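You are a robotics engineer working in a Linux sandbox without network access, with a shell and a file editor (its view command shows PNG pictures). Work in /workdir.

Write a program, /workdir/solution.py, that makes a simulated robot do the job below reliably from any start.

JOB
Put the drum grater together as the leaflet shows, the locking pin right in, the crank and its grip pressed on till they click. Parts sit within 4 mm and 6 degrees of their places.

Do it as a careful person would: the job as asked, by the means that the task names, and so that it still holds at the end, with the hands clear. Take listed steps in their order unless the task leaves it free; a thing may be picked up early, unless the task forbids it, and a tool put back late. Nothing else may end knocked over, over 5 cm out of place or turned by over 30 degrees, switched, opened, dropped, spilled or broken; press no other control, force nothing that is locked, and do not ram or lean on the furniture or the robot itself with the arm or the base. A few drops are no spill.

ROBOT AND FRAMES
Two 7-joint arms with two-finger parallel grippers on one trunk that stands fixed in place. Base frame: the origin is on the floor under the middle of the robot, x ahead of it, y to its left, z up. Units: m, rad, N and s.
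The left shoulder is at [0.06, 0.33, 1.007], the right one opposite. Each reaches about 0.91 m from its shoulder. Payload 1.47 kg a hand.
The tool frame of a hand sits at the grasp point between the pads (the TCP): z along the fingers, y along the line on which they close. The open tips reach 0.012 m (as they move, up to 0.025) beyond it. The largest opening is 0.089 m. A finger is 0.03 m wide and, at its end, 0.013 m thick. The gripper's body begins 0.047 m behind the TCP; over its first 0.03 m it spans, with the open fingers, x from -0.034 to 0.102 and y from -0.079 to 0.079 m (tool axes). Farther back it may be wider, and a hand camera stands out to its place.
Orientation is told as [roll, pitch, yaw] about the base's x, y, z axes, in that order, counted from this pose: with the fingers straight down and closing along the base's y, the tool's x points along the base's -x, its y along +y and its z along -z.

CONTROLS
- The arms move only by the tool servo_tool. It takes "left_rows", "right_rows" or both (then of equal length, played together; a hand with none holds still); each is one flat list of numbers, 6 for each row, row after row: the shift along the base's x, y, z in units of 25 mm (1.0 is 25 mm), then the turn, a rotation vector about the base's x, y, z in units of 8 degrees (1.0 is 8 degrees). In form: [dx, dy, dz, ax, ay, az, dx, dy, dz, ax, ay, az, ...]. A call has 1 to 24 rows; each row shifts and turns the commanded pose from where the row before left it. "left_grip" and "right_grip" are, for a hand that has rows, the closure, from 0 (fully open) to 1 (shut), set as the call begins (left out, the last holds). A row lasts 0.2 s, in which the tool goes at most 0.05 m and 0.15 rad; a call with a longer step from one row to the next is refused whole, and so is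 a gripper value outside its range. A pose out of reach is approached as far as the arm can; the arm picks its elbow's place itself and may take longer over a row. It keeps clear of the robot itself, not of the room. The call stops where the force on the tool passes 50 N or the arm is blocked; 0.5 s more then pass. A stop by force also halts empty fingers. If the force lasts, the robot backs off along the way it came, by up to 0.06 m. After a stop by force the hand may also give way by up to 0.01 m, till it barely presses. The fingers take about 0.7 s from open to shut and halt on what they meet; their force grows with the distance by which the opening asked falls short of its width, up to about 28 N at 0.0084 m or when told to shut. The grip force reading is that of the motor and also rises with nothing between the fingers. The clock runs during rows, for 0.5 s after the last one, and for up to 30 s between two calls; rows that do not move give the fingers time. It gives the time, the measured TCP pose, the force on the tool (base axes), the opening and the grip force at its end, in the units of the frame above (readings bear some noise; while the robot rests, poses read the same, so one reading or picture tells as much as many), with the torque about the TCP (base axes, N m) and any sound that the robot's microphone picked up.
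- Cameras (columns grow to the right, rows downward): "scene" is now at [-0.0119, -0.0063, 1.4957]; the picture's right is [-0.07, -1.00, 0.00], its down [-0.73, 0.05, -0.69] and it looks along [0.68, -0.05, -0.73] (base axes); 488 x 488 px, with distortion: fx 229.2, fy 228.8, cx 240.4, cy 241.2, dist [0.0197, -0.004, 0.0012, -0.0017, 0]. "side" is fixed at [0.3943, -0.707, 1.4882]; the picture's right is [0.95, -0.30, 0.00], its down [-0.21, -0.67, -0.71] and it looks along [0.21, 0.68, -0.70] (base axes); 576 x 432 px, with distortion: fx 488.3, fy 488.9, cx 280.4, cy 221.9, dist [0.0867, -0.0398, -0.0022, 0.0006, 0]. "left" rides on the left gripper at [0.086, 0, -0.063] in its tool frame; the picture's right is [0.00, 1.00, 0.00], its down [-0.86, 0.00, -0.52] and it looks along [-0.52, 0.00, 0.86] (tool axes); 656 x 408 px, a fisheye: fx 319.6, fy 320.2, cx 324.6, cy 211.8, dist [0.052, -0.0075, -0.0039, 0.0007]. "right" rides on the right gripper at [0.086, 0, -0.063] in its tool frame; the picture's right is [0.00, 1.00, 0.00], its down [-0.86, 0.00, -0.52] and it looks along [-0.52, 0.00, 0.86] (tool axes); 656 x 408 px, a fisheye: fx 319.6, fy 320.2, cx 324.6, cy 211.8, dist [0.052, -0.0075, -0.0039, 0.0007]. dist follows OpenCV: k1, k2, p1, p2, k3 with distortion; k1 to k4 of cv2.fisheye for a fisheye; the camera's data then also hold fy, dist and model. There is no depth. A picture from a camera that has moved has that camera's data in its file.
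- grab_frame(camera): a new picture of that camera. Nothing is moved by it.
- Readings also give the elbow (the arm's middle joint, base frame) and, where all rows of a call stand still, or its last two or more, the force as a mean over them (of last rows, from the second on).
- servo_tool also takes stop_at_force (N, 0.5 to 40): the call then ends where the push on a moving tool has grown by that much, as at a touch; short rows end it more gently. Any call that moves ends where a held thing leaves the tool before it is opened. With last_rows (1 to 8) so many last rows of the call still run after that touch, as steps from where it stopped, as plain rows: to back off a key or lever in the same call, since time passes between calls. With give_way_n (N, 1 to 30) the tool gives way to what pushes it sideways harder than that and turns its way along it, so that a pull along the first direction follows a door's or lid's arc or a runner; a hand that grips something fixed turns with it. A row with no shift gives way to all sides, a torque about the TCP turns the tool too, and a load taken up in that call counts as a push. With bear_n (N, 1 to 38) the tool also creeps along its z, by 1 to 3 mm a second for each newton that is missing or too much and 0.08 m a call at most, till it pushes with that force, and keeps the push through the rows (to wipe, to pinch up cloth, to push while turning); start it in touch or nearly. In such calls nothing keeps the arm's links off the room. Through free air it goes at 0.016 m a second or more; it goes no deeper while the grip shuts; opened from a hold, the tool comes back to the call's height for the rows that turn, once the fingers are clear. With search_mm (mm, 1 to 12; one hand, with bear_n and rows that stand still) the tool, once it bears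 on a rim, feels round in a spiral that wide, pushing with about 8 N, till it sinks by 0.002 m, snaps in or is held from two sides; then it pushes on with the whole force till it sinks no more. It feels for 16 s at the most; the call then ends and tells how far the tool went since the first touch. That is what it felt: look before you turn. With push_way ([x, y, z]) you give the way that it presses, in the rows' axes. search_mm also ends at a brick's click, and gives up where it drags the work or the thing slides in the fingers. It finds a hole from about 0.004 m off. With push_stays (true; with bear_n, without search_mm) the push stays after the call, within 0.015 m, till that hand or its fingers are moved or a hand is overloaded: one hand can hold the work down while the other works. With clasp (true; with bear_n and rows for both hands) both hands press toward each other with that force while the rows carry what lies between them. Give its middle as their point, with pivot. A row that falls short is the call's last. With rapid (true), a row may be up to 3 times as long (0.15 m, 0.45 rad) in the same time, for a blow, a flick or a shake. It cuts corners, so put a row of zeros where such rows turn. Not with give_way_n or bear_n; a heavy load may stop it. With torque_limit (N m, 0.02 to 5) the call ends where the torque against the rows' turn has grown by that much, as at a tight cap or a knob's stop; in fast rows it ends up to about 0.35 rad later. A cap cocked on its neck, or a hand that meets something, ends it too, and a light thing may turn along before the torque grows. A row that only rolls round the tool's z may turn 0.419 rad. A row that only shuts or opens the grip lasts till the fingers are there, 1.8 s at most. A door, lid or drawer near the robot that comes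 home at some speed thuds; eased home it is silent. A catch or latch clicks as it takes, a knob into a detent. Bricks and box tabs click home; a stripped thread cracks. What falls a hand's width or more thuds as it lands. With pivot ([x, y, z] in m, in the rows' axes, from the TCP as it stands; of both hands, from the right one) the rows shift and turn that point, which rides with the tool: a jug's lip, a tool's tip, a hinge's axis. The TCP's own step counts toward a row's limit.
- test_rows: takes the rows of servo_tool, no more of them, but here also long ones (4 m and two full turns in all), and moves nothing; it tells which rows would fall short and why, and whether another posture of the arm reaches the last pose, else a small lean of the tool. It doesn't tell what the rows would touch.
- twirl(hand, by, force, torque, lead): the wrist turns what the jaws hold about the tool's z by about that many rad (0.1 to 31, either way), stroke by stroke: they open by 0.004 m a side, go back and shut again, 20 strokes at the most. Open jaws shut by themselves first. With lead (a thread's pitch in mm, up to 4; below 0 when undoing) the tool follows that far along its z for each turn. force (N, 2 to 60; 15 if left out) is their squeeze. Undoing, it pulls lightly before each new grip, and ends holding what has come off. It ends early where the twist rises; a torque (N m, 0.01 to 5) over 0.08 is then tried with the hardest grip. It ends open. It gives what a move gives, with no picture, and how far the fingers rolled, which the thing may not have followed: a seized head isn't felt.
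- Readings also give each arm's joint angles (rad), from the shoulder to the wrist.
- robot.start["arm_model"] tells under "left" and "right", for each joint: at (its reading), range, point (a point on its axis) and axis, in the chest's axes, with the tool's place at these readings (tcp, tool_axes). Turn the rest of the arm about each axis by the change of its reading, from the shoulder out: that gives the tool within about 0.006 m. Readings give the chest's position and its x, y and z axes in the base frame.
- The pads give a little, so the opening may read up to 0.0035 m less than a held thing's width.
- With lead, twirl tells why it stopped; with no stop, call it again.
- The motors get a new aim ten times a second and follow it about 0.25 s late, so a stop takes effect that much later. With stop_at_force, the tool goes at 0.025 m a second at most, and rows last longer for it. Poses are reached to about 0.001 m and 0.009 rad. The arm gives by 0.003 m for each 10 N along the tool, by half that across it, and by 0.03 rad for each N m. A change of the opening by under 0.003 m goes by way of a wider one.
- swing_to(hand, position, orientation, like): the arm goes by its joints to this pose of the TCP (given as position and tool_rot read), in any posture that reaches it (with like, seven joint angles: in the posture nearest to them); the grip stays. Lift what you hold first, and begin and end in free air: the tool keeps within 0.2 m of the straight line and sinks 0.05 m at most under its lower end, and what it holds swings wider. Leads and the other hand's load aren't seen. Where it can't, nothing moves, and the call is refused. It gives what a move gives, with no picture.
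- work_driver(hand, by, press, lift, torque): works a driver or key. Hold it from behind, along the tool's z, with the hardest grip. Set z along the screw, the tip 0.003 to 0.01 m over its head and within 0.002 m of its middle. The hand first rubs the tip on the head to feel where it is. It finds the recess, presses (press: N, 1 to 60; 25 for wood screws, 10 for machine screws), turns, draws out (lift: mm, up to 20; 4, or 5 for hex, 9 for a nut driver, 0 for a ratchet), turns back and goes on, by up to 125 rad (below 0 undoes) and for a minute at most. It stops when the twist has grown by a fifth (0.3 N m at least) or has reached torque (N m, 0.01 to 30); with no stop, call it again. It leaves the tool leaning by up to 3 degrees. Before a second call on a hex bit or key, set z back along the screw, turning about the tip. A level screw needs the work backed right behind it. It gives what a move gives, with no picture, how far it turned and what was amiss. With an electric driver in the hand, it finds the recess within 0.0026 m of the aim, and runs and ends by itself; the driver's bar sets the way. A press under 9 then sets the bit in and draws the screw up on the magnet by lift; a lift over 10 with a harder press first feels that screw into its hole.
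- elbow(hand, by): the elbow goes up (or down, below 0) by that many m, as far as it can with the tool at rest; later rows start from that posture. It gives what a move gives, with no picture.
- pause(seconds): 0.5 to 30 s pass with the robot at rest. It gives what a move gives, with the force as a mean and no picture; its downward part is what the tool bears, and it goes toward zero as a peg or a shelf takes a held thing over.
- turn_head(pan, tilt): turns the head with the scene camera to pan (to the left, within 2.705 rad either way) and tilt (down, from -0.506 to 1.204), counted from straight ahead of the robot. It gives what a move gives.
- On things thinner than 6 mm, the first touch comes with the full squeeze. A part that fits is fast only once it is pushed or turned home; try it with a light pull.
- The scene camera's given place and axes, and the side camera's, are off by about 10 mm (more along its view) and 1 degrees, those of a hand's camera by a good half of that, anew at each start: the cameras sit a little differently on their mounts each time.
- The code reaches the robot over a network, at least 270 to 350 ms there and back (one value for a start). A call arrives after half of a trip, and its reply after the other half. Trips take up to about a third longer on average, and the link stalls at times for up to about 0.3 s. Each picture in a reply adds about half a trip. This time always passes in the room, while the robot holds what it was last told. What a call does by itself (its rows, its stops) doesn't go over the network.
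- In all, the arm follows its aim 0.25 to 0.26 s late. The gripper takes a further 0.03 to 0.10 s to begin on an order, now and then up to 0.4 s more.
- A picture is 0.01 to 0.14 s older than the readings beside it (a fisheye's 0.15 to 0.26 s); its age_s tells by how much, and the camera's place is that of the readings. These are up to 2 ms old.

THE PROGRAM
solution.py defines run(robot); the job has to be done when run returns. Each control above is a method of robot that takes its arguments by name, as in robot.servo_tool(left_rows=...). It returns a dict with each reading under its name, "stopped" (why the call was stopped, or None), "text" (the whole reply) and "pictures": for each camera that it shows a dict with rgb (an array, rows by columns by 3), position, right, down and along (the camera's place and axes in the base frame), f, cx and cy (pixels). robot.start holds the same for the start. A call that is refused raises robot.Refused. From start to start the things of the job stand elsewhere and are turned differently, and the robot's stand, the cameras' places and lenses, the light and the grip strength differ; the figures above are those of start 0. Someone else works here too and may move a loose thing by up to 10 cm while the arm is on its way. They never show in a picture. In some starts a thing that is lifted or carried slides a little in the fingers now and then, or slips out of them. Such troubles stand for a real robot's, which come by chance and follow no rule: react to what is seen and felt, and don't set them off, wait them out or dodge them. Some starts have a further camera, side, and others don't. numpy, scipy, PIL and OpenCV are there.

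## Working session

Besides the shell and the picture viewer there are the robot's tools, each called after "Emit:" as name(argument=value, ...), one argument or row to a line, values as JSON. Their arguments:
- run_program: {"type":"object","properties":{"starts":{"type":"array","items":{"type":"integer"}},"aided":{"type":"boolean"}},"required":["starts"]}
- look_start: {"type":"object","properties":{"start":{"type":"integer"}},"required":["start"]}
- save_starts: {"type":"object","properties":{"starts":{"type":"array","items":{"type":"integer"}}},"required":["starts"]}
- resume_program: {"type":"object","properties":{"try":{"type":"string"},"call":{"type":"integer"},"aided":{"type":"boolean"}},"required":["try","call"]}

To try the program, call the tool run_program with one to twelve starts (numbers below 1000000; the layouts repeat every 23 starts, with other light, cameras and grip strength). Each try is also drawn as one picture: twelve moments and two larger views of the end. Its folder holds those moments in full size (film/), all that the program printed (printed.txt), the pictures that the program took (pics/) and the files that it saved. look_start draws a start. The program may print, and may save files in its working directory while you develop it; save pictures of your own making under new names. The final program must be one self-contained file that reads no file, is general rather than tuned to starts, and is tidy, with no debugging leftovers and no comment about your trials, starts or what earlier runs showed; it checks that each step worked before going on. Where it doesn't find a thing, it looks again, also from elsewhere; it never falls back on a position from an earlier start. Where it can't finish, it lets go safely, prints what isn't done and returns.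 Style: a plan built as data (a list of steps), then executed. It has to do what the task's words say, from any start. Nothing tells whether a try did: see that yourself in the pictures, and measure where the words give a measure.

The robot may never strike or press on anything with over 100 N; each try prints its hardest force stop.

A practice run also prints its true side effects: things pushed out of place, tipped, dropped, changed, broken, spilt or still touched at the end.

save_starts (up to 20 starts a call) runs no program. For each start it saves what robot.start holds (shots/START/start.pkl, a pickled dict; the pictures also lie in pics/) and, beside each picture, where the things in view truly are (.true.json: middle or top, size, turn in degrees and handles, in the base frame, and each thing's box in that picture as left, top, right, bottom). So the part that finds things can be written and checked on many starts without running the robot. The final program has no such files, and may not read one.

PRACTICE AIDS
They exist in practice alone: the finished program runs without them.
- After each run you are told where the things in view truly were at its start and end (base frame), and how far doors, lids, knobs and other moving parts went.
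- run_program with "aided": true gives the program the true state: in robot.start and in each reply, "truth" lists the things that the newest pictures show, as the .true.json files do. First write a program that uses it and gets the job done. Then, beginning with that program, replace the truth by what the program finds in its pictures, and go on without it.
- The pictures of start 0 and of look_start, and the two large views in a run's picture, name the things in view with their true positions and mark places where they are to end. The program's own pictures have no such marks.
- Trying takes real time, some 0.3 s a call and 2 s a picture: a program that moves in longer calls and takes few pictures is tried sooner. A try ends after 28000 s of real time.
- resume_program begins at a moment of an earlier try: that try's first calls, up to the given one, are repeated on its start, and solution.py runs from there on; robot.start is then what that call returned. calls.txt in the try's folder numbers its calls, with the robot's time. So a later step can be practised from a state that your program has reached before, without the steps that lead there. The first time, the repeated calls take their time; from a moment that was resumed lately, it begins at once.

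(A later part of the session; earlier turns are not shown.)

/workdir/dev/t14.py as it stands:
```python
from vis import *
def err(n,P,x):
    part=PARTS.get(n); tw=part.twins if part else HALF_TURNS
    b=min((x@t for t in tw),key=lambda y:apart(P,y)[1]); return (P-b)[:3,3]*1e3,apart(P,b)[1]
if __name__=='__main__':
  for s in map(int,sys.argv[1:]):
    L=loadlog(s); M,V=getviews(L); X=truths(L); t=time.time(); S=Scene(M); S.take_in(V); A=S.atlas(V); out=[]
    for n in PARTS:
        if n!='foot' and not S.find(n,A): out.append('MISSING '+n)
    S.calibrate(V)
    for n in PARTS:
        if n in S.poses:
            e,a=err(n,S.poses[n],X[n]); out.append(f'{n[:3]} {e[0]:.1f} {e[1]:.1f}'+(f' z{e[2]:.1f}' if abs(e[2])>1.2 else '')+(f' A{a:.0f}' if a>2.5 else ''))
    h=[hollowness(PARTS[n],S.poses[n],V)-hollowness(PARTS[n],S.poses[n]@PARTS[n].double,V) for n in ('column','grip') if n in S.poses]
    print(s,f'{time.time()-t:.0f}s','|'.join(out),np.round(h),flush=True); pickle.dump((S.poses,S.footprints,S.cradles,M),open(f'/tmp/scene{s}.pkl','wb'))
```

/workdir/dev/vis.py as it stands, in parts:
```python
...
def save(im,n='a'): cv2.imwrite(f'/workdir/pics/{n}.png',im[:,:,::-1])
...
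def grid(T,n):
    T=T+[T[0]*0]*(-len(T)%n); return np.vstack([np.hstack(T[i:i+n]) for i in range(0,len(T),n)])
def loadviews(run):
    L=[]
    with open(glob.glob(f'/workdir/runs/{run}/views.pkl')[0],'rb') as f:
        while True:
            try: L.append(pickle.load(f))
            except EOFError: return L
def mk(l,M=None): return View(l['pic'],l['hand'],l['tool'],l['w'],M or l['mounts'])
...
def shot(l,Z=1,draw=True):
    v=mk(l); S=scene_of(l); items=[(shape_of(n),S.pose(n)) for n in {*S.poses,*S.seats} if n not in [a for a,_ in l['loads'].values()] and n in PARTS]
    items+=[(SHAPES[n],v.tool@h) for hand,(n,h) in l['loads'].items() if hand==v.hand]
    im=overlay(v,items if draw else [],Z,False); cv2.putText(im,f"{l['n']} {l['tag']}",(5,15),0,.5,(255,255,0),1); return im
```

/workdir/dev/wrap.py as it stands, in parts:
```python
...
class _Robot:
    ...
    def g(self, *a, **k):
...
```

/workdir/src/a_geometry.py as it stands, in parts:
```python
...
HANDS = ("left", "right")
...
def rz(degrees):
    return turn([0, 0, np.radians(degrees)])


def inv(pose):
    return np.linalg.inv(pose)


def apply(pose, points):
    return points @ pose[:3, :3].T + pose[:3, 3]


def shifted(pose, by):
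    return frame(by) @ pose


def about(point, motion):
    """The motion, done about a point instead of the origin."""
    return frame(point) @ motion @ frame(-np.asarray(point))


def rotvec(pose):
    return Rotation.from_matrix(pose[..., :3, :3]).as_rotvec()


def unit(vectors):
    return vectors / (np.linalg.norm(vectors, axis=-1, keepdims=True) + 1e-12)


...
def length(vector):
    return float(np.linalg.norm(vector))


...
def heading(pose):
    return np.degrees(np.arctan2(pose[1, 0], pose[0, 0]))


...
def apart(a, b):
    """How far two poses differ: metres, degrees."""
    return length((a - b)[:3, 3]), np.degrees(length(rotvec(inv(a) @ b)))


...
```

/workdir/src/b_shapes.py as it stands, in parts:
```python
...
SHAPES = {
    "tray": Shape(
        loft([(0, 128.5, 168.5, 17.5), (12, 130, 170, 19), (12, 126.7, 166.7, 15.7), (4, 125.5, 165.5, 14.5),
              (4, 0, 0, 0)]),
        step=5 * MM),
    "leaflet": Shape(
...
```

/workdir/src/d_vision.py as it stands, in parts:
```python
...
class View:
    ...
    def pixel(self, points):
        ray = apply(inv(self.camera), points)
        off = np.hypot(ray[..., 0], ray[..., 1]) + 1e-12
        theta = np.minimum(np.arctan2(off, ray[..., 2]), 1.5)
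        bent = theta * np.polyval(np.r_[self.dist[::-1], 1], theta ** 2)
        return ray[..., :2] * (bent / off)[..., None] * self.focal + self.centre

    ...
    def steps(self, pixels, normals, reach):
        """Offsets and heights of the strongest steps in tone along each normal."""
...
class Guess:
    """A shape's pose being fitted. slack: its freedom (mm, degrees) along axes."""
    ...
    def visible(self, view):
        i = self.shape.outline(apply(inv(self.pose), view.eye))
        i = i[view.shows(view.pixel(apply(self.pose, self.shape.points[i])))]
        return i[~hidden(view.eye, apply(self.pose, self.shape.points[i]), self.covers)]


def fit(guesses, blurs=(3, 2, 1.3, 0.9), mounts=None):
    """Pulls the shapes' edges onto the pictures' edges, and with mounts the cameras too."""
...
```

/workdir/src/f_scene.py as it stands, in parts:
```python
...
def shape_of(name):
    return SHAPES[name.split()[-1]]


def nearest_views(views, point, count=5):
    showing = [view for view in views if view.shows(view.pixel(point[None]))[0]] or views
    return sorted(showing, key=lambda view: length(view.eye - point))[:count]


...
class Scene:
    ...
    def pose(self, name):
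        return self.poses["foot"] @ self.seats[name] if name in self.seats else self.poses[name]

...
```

View /workdir/pics/a.png

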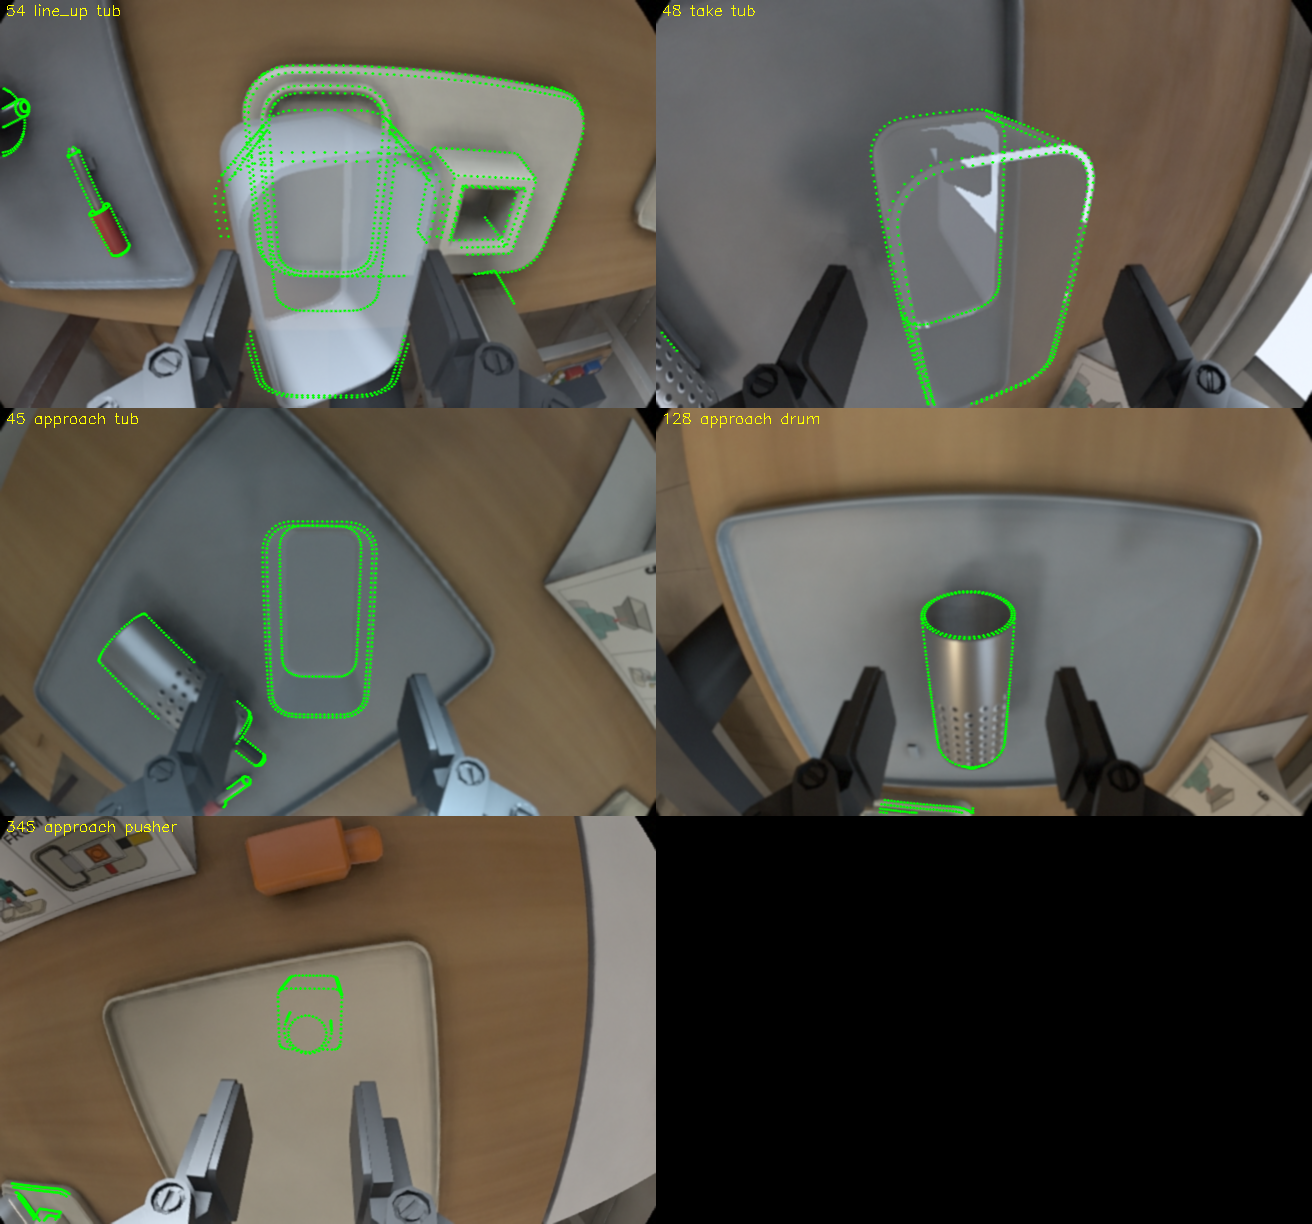

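```bash
cd /workdir/dev; python - <<'EOF'
from vis import *
L=loadviews('023_start2'); last=None
for l in L:
    t=[(t['centre'],t['yaw'],t['tilt']) for t in l['truth'] if t['name']=='food pusher']
    if t and t!=last: print(l['n'],l['tag'],t); last=t
    elif t: ln=(l['n'],l['tag']); print(ln[0],end=' ')
print()
for s,k,n in ((3,12,'tub'),(5,29,'drum')):
    l=loadviews(f'023_start{s}')[k]; v=mk(l); g=Guess(SHAPES[n],l['poses'][n],[v],slack=(1.5,1.5,.01,.01,.01,1.5)); fit([g],(3,2,1.3,1)); print(n,g.score,g.seen,apart(g.pose,l['poses'][n]))
    i=g.visible(v); pts=apply(g.pose,g.shape.points[i]); px=v.pixel(pts); al=v.pixel(pts+1e-4*g.shape.tangents[i]@g.pose[:3,:3].T)-px
    o,h=v.steps(px,unit(al)[:,::-1]*[1,-1],3); hh=(h*(np.abs(o)<1.2)).max(1); print(np.percentile(hh,[10,25,50,75,90]))
EOF
./L 023_start2 | grep -n "heard\|SETBACK\|attempt\|stopped" | cut -c1-150 | tail -32
```

```text
0  [([0.78, -0.418, 0.785], -11.0, 0)]
0 6 7 12 13 18 19 24 25 29 40 46 49 55 60 64 67 73 78 84 89 94 97 103 106 111 118 121 127 130 135 140 143 149 155 162 165 174 179 188 197 218 219 224 225 230 231 236 237 241 244 253 258 261 269 276 280 284 287 293 line_up grip [([0.878, -0.437, 0.757], -176.0, 90)]
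296 305 309 313 316 322 327 332 335 341 345 350 351 356 357 362 363 368 369 374 375 380 381 386 387 392 393 398 399 404 405 410 411 416 417 422 423 428 429 434 435 440 441 
tub 0.3127547001944023 357.45510618510406 (0.0014500239034012574, np.float64(0.19778548042234403))
[0.   0.95 2.27 5.53 7.5 ]
drum 0.39942280762615523 222.64041805335387 (0.001387603784990793, np.float64(0.04464596219071882))
[ 0.    0.    3.08 10.35 15.76]
1: 0 0s attempt foot
24: 31 82s . servo rx5 p[648.3 -38. 780.4] F[-0.6 0. 0.7] w0.2 {'bear_n': 15, 'search_mm': 3} stopped in row 5 (right hand): it sank and bears again, 
34: 40 100s attempt tub
60: 60 140s attempt column
85: 78 172s attempt housing
125:111 240s attempt pin
147:131 283s . servo lx22 p[490. -19.4 856.1] F[-1.9 -0.4 2.3] w16.0 sf7 stopped in row 22 (left hand): F
155:135 288s attempt drum
182:155 334s attempt crank
247:210 442s . servo rx15 p[ 539.2 -330. 770.1] F[ 0.8 -0.3 0.8] w12.2 sf5 stopped in row 9 (right hand): F
290:263 535s . servo lx0 p[534.5 50. 893.6] F[-3.6 1.7 0.1] w45.6 rx3 p[572.8 -76.9 909. ] F[ 4.2 -1.9 -2.4] w11.6 T[-3. -7. -8.] T[-18. -5. -23.] sf1
304:280 566s attempt grip
326:298 601s . servo rx3 p[ 519.9 -114.4 846.7] F[ 0.6 -2.2 -0.5] w23.0 T[-6. 7. -9.] sf7 heard: snap
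337:305 614s attempt hopper
358:323 646s . servo rx13 p[538.4 -12.3 979. ] F[-1. 0.4 0.4] w57.6 sf10 stopped in row 10 (right hand): F
366:328 671s . servo rx14 p[537.6 -13. 979.4] F[-0.3 -0.1 0.8] w57.6 sf10 stopped in row 10 (right hand): F
377:336 700s . servo rx13 p[537.4 -14.1 978.8] F[-0.4 0.6 0.1] w57.6 sf10 stopped in row 10 (right hand): F
386:341 724s attempt pusher
390:345 732s SETBACK the pusher is not where it was
```

```bash
cd /workdir/dev; ./L 023_start2 | sed -n '304,325p;352,384p' | cut -c1-190; grep "next_move grip\|next_move hopper" ../runs/023_start2/log.txt;  python - <<'EOF'
from vis import *
L=loadviews('023_start2'); T=[shot(l,1,False) for l in L if l['n'] in (284,287,293,322)]
save(grid(T,2))
for l in L:
    if l['n'] in (284,287): print(l['tool'])
EOF
```

```text
280 566s attempt grip
280 566s next_move grip -> 
280 566s approach 
282 575s . servo rx16 p[ 528.8 -455.3 836.8] F[ 0.9 -0.7 0.8] w37.3 T[ 1. -1. -2.] 
284 576s confirm grip -> True err[ 0.2 2. -0.3] yaw-1.7 tilt90 
284 576s take 
284 576s reach_down right 
285 581s . servo rx14 p[ 527. -438.3 773.3] F[-0.6 -0.4 -0.3] w37.3 sf7 
287 582s still_there grip -> True score0.51 seen93 err[ 0.1 3.1 -0.3] yaw-1.5 tilt90 
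288 584s . servo rx1 p[ 527.2 -438.1 773.6] F[-0.7 -0.5 0.2] w26.6 T[ -1. -22. 12.] 
289 585s . servo rx3 p[ 525.9 -438.7 794.9] F[ 0.1 -0.6 -3.3] w26.1 T[-3. 16. -4.] 
289 585s carry 
291 590s . servo rx14 p[ 524.7 -152.9 847.1] F[ 1.1 0.2 -0.2] w23.0 T[ 0. 0. -1.] 
291 590s line_up 
293 591s fit_held grip -> score0.47 d[ 2. -0.4 1.3] r[ 0.1 15.8 -0.2] err[ 0.9 -1.4 2.9] yaw8.0 tilt76 
293 591s fit_assembly -> score0.63 seen165 err[1.1 2.6 0.8] yaw0.4 tilt0 
294 593s . servo rx2 p[ 522.8 -156. 846.3] F[ 1. 0.6 -0.1] w23.0 T[2. 3. 2.] 
296 595s fit_held grip -> score0.52 d[-0.7 0.1 0.9] r[-0. -1. -0.1] err[ 0.9 -0.3 1.3] yaw-40.4 tilt92 
296 595s fit_assembly -> score0.66 seen220 err[1.1 3.8 0.8] yaw0.3 tilt0 
296 595s home_in grip right 
297 600s . servo rx15 p[ 520.7 -117.4 846.2] F[ 0.1 -1.8 0.6] w23.0 sf7 
297 600s push right 22 1.50 7 -> 0.0
318 635s carry 
320 641s . servo rx23 p[538.6 -13.2 997.2] F[ 0.2 -0.6 -0.2] w57.6 
320 641s line_up 
322 642s fit_held hopper -> score0.54 d[-0.9 1.1 0.2] r[ 0.2 -0.3 -0.1] err[ 1.5 -1.4 0. ] yaw-0.4 tilt0 
322 642s fit_assembly -> score0.49 seen544 err[2.1 1.6 0.8] yaw0.4 tilt0 
322 642s home_in hopper right 
323 646s . servo rx13 p[538.4 -12.3 979. ] F[-1. 0.4 0.4] w57.6 sf10 stopped in row 10 (right hand): F
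323 646s push right 13 1.50 10 -> 12.3
324 664s . servo rx3 p[539. -11.5 978.3] F[-0.6 -0.3 8. ] w57.6 {'bear_n': 10, 'search_mm': 4, 'push_way': [-0.0, 0.0, -1.0]} the right tool went since the first touch: [-0.0005, 0.001, -0.0
325 665s . servo rx4 p[537.1 -13.8 991.8] F[ 0.6 0.4 -1.6] w57.6 
325 665s line_up 
327 666s fit_held hopper -> score0.57 d[-0.4 -0. -0.5] r[ 0.3 -1.5 -0.1] err[ 1.4 -1.6 0.5] yaw-0.0 tilt2 
327 666s fit_assembly -> score0.48 seen538 err[1.8 0.9 0.8] yaw0.5 tilt0 
327 666s home_in hopper right 
328 671s . servo rx14 p[537.6 -13. 979.4] F[-0.3 -0.1 0.8] w57.6 sf10 stopped in row 10 (right hand): F
328 671s push right 13 1.50 10 -> 13.3
329 688s . servo rx3 p[538.3 -12.8 978.9] F[-1.1 0.7 8.5] w57.6 {'bear_n': 10, 'search_mm': 4, 'push_way': [-0.0, 0.0, -1.0]} the right tool went since the first touch: [0.0009, -0.0002, -0.
330 690s . servo rx4 p[535.8 -13.9 989.9] F[-0.1 -0.9 -0.6] w57.6 
330 690s line_up 
332 691s fit_held hopper -> score0.55 d[ 0.3 -0.3 0.3] r[ 0.2 -0.3 0. ] err[ 1.1 -1.3 -0.1] yaw0.2 tilt0 
332 691s fit_assembly -> score0.48 seen569 err[2.1 1. 0.8] yaw0.5 tilt0 
333 694s . servo rx2 p[537.7 -13.9 996.1] F[ 0.3 -1.1 -0.3] w57.6 
335 696s fit_held hopper -> score0.57 d[ 0. 0.3 -0.1] r[0. 0.1 0.1] err[ 1.2 -0.9 -0.2] yaw0.3 tilt0 
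335 696s fit_assembly -> score0.51 seen589 err[2.1 1.4 0.8] yaw0.1 tilt0 
335 696s home_in hopper right 
336 700s . servo rx13 p[537.4 -14.1 978.8] F[-0.4 0.6 0.1] w57.6 sf10 stopped in row 10 (right hand): F
336 700s push right 13 1.50 10 -> 12.4
337 718s . servo rx3 p[537.6 -14.1 966.2] F[-1.1 -0.9 8.4] w57.6 {'bear_n': 10, 'search_mm': 4, 'push_way': [-0.0, 0.0, -1.0]} the right tool went since the first touch: [0.0002, 0.0, -0.000
337 718s release right
338 720s . servo rx1 p[537.5 -13.8 966.2] F[ 0.7 -0.7 0.2] w73.2 
339 722s . servo rx7 p[ 536.6 -17.3 1027.1] F[0.1 0.4 0.4] w73.2 
339 722s inspect hopper right
341 724s fit_assembly -> score0.57 seen405 err[0.5 2.1 0.8] yaw-0.1 tilt0 
280   566s   next_move grip -> <grip r c1.3 15/71/424>15/107/425 to[ 520.4 -105.5  829.2] -87> [0s]
305   614s   next_move hopper -> <hopper r c1.3 0/11/545>0/-59/538 to[537.6 -11.7 927. ] -87> [0s]
309   620s   next_move hopper -> <hopper r c1.3 0/1/549>0/-59/538 to[537.6 -11.7 927. ] -87> [0s]
[[ 0.   -1.    0.    0.53]
 [-0.97  0.    0.26 -0.45]
 [-0.26 -0.   -0.97  0.84]
 [ 0.    0.    0.    1.  ]]
[[-0.02 -1.    0.01  0.53]
 [-0.97  0.02  0.26 -0.44]
 [-0.26 -0.   -0.97  0.77]
 [ 0.    0.    0.    1.  ]]
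```

View /workdir/pics/a.png

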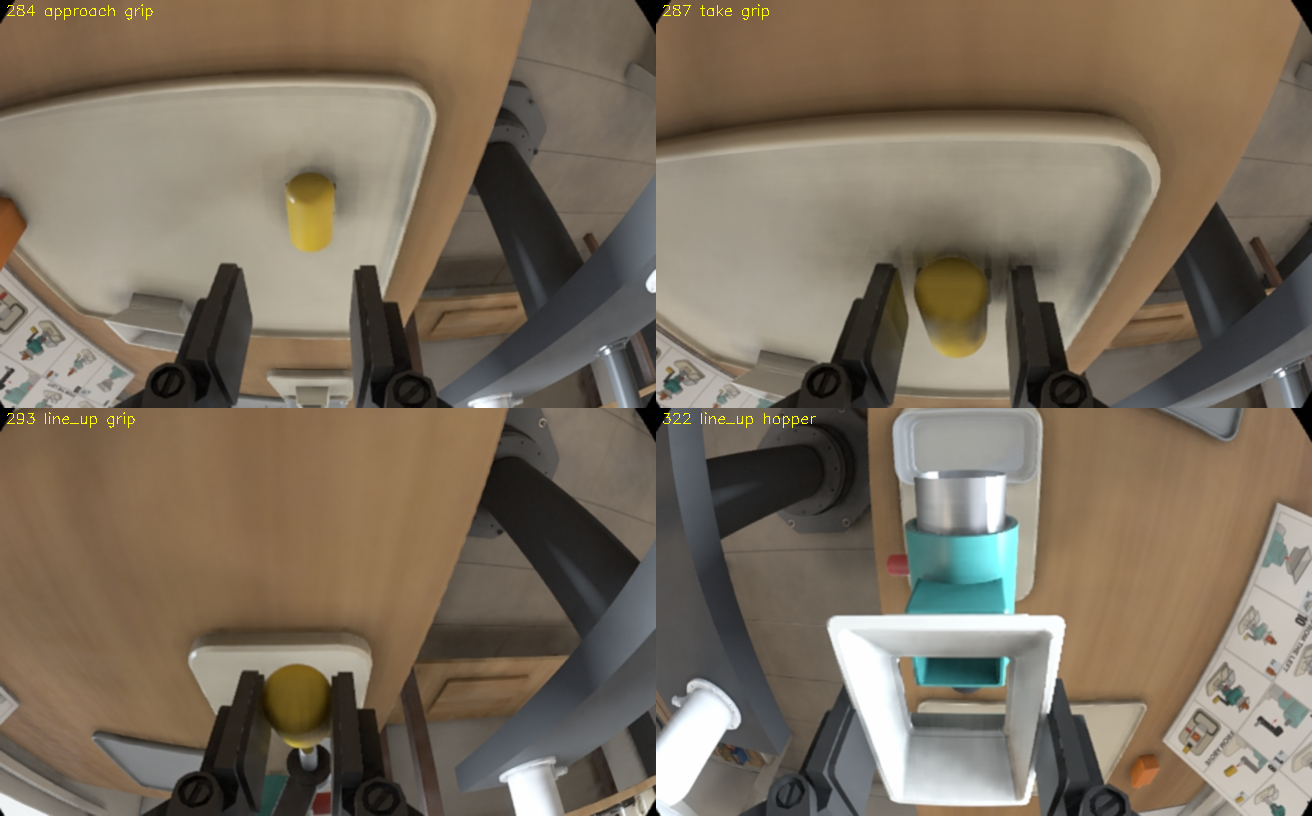

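```bash
cd /workdir/dev; export OPENBLAS_NUM_THREADS=1; cat > t17.py <<'EOF'
from vis import *
from t14 import err
def tpose(t,est,n):
    """truth-anchored pose: est with its middle/yaw replaced"""
    S=shape_of(n); c=apply(est,S.middle); P=shifted(est,[t['centre'][0]-c[0],t['centre'][1]-c[1],0])
    if n not in ('drum','grip'):
        d=(heading(P)-t['yaw']+45)%90-45; P=about(apply(P,S.middle),rz(-d))@P
    return P
def tr(l,n):
    k={'left tray':'drum tray','right tray':'crank tray'}.get(n,n)
    return next((t for t in l['truth'] if t['name'].endswith(k)),None)
def sightings(L,M,scale=1):
    G=[]; V=[mk(l,M) for l in L[:10]]
    for v in V: v.focal=v.focal*scale
    first=L[10]['poses']
    for n,p in first.items():
        t=tr(L[9],n) or tr(L[5],n) or tr(L[3],n)
        if n!='leaflet' and t: G.append(Guess(shape_of(n),tpose(t,p,n),nearest_views(V,p[:3,3],8),slack=(.35,.35,.01,.01,.01,.35 if n not in('drum','grip') else 3)))
    near=[]
    for l in L[10:]:
        w=l['tag'].split()
        if w and w[0] in('approach','take') and w[1] in l['poses']:
            n=w[1]; t=tr(l,n); p=l['poses'][n]
            if t and length((apply(p,shape_of(n).middle)-t['centre']))<0.006:
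                v=mk(l,M); v.focal=v.focal*scale; near.append(Guess(shape_of(n),tpose(t,p,n),[v],slack=(.35,.35,.01,.01,.01,.35 if n not in('drum','grip') else 3)))
    return G,near
f=lambda M:' '.join(f"{h[0]} {M[h][:3,3]*1e3}{np.degrees(rotvec(M[h]))}" for h in HANDS)
if __name__=='__main__':
  for run in sys.argv[1:]:
    L=loadviews(run); print(run,'own      ',f(L[10]['mounts']))
    for scale in (0.99,0.995,1,1.005,1.01):
        M={h:m.copy() for h,m in L[10]['mounts'].items()}; G,N=sightings(L,M,scale); fit(G+N,(4,3,2,1.5,1.1,.9,.9),M)
        print(f'  {scale:.3f} {np.average([g.score for g in G],weights=[g.seen for g in G]):.4f} {np.average([g.score for g in N],weights=[g.seen for g in N]):.4f}',f(M),flush=True)
EOF
(python t17.py 023_start2 023_start6 > /tmp/p1.txt &  python t17.py 022_start4 023_start8 > /tmp/p2.txt; wait); cat /tmp/p1.txt /tmp/p2.txt
```

```text
023_start2 own       l [-5.05  1.14  9.45][ 0.27 -0.18 -0.18] r [ 8.96 -0.63  7.95][-0.35  0.14 -0.31]
  0.990 0.5921 0.4687 l [-4.43 -1.1  12.59][-0.09 -0.3  -0.19] r [ 7.98 -1.87 10.59][-0.54  0.35 -0.28]
  0.995 0.6200 0.5002 l [-5.22 -0.76 10.72][-0.03 -0.16 -0.17] r [ 8.41 -1.96  9.13][-0.55  0.24 -0.3 ]
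  1.000 0.6339 0.5502 l [-5.18 -0.84  8.74][-0.03 -0.16 -0.17] r [ 8.71 -2.14  7.34][-0.58  0.18 -0.3 ]
  1.005 0.6307 0.5547 l [-5.21 -1.03  7.36][-0.04 -0.15 -0.16] r [ 8.87 -2.34  5.92][-0.62  0.13 -0.31]
  1.010 0.6077 0.5317 l [-5.01 -1.03  5.25][-0.04 -0.17 -0.16] r [ 8.99 -2.61  4.43][-0.68  0.1  -0.3 ]
023_start6 own       l [ 2.29 -5.48 -1.35][ 0.28 -0.5   0.01] r [ 3.76  6.59 -3.97][-0.06 -0.81 -0.07]
  0.990 0.5949 0.4913 l [ 3.15 -6.01  1.45][ 0.23 -0.73  0.01] r [ 2.29  5.2  -0.79][-0.26 -0.56 -0.05]
  0.995 0.6189 0.5276 l [ 2.32 -6.1   0.13][ 0.21 -0.54  0.01] r [ 2.58  5.28 -2.57][-0.25 -0.62 -0.05]
  1.000 0.6326 0.5567 l [ 2.11 -6.39 -1.47][ 0.17 -0.49  0.01] r [ 2.79  5.3  -4.09][-0.24 -0.67 -0.05]
  1.005 0.6252 0.5473 l [ 1.93 -6.66 -3.07][ 0.12 -0.44  0.  ] r [ 2.9   5.38 -5.81][-0.23 -0.69 -0.06]
  1.010 0.6078 0.5041 l [ 1.6  -6.91 -4.63][ 0.08 -0.36  0.01] r [ 2.86  5.68 -7.91][-0.18 -0.68 -0.08]
022_start4 own       l [-1.88 -2.44 -5.25][-0.32 -0.98  0.01] r [  2.78  -2.04 -10.19][ 0.04 -0.44 -0.04]
  0.990 0.6422 0.5191 l [-1.28 -2.36 -0.22][-0.33 -1.03  0.08] r [ 2.75 -2.39 -6.36][-0.05 -0.43 -0.07]
  0.995 0.6548 0.5533 l [-1.5  -2.58 -2.66][-0.36 -1.    0.09] r [ 2.73 -2.2  -8.5 ][-0.02 -0.43 -0.07]
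  1.000 0.6639 0.5839 l [-1.49 -2.69 -5.17][-0.37 -1.    0.08] r [  2.92  -2.29 -10.46][-0.04 -0.47 -0.06]
  1.005 0.6627 0.5880 l [-1.31 -2.7  -7.7 ][-0.38 -1.03  0.08] r [  3.3   -2.38 -12.33][-0.06 -0.53 -0.05]
  1.010 0.6527 0.5702 l [ -1.22  -2.88 -10.2 ][-0.4  -1.04  0.08] r [  3.65  -2.5  -14.19][-0.08 -0.6  -0.04]
023_start8 own       l [-1.46 -1.24  0.95][-0.17 -0.37 -0.01] r [ 1.06  5.14 13.54][-0.32 -0.41  0.5 ]
  0.990 0.5353 0.5047 l [ 0.01 -1.89  1.19][-0.29 -0.79 -0.04] r [-0.53  4.04 14.84][-0.57 -0.06  0.46]
  0.995 0.5736 0.5088 l [-0.92 -1.89  0.81][-0.29 -0.5   0.02] r [-0.09  4.05 13.97][-0.56 -0.2   0.47]
  1.000 0.6134 0.5318 l [-1.24 -1.85 -0.24][-0.27 -0.39  0.04] r [ 0.22  4.22 12.72][-0.51 -0.29  0.45]
  1.005 0.6253 0.5361 l [-1.35 -1.94 -1.34][-0.28 -0.35  0.04] r [ 0.37  4.22 11.35][-0.51 -0.35  0.45]
  1.010 0.5980 0.5195 l [-1.57 -2.   -2.4 ][-0.29 -0.28  0.05] r [0.42 4.09 9.85][-0.53 -0.37  0.44]
```

```bash
cd /workdir/dev; export OPENBLAS_NUM_THREADS=1; cat > t18.py <<'EOF'
from t17 import *
def miss(M,T,h):
    out=[]
    for p in ([0,0,.11],[0,0,.25]):
        p=np.array(p); q=apply(inv(M[h])@T[h],p); out.append((q[:2]/q[2]*p[2])*1e3)
    return f'{out[0]}{out[1]} z{(M[h]-T[h])[2,3]*1e3:.1f}'
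np.set_printoptions(precision=1)
for run in sys.argv[1:]:
    L=loadviews(run); T={h:m.copy() for h,m in L[10]['mounts'].items()}; G,N=sightings(L,T); fit(G+N,(4,3,2,1.5,1.1,.9,.9),T)
    print(run,'survey',*[miss(L[10]['mounts'],T,h) for h in HANDS])
    for tags in (('approach',),('approach','take')):
        M={h:m.copy() for h,m in L[10]['mounts'].items()}; V=[mk(l,M) for l in L[:10]]
        G={n:Guess(shape_of(n),p,nearest_views(V,p[:3,3],8)) for n,p in L[10]['poses'].items() if n!='leaflet'}; done=set(); cnt=Counter()
        for l in L[10:]:
            w=l['tag'].split()
            if w and w[0] in tags and w[1] in G and (w[0],w[1]) not in done:
                n=w[1]; t=tr(l,n); done.add((w[0],n))
                if t and length(G[n].centre-t['centre'])<0.006:
                    G[n].views.append(mk(l,M)); h=l['hand']
                    if w[0]==tags[-1] and cnt[h]<4:
                        cnt[h]+=1; t0=time.time(); fit(list(G.values()),(3,2,1.3,.9),M); print('   ',tags[-1][:4],h[0],n,miss(M,T,h),f'{time.time()-t0:.1f}s',flush=True)
EOF
(python t18.py 023_start2 > /tmp/p1.txt &  python t18.py 023_start6 > /tmp/p2.txt; wait); cat /tmp/p1.txt /tmp/p2.txt
```

```text
023_start2 survey [-0.1 -1.4][-0.1 -0.7] z0.7 [-0.2 -1.1][-0.1 -0.5] z0.6
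    appr r foot [-0.3 -0.1][-0.1  0. ] z0.4 2.9s
    appr l tub [ 0.1 -0.8][ 0.  -0.3] z0.2 3.1s
    appr l column [-0.1 -0.8][-0.1 -0.3] z0.1 3.1s
    appr r housing [-0.3  0.6][-0.2  0.4] z0.1 3.0s
    appr l pin [ 0.  -0.7][ 0.  -0.3] z0.3 3.6s
    appr l drum [ 0.  -0.4][ 0.  -0.1] z0.3 3.6s
    appr r crank [-0.3  0.5][-0.2  0.4] z0.1 3.8s
    appr r grip [-0.3  0.5][-0.1  0.4] z0.1 3.7s
    take l tub [ 0.  -0.6][ 0.  -0.2] z0.1 3.7s
    take l column [-0.1 -0.6][-0.1 -0.2] z0.0 3.7s
    take r housing [-0.3  0.6][-0.1  0.5] z0.1 3.5s
    take l pin [ 0.1 -0.7][ 0.1 -0.3] z0.2 3.3s
    take l drum [ 0.  -0.4][ 0.  -0.1] z0.1 3.5s
    take r crank [-0.2  0.6][-0.1  0.4] z0.0 3.5s
    take r grip [-0.2  0.6][-0.1  0.4] z0.0 3.2s
    take r hopper [-0.2  0.5][-0.1  0.4] z0.0 3.3s
023_start6 survey [-0.2 -0.7][-0.1 -0.4] z0.1 [-0.7 -0.9][-0.4 -0.5] z0.1
    appr l foot [-0.1 -0.1][-0.1 -0.1] z0.2 2.6s
    appr l tub [ 0.  -0.1][-0.  -0.1] z0.0 2.7s
    appr l column [ 0.1 -0.1][ 0.  -0.1] z0.0 2.7s
    appr r housing [-0.5 -0.3][-0.2 -0.2] z0.0 2.9s
    appr l pin [ 0.1 -0.1][ 0.1 -0.1] z0.0 2.8s
    appr r crank [-0.5 -0.3][-0.3 -0.2] z-0.0 3.1s
    take l tub [ 0.1 -0.1][ 0.1 -0.1] z0.0 3.3s
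    take l column [ 0.3 -0.1][ 0.1 -0. ] z-0.1 3.3s
    take r housing [-0.3 -0.3][-0.2 -0.2] z-0.0 3.4s
    take l pin [ 0.3 -0.1][ 0.2 -0. ] z-0.0 3.4s
    take l drum [ 0.4 -0.1][ 0.2 -0. ] z0.1 3.6s
    take r crank [-0.4 -0.1][-0.2 -0.1] z-0.0 3.6s
```

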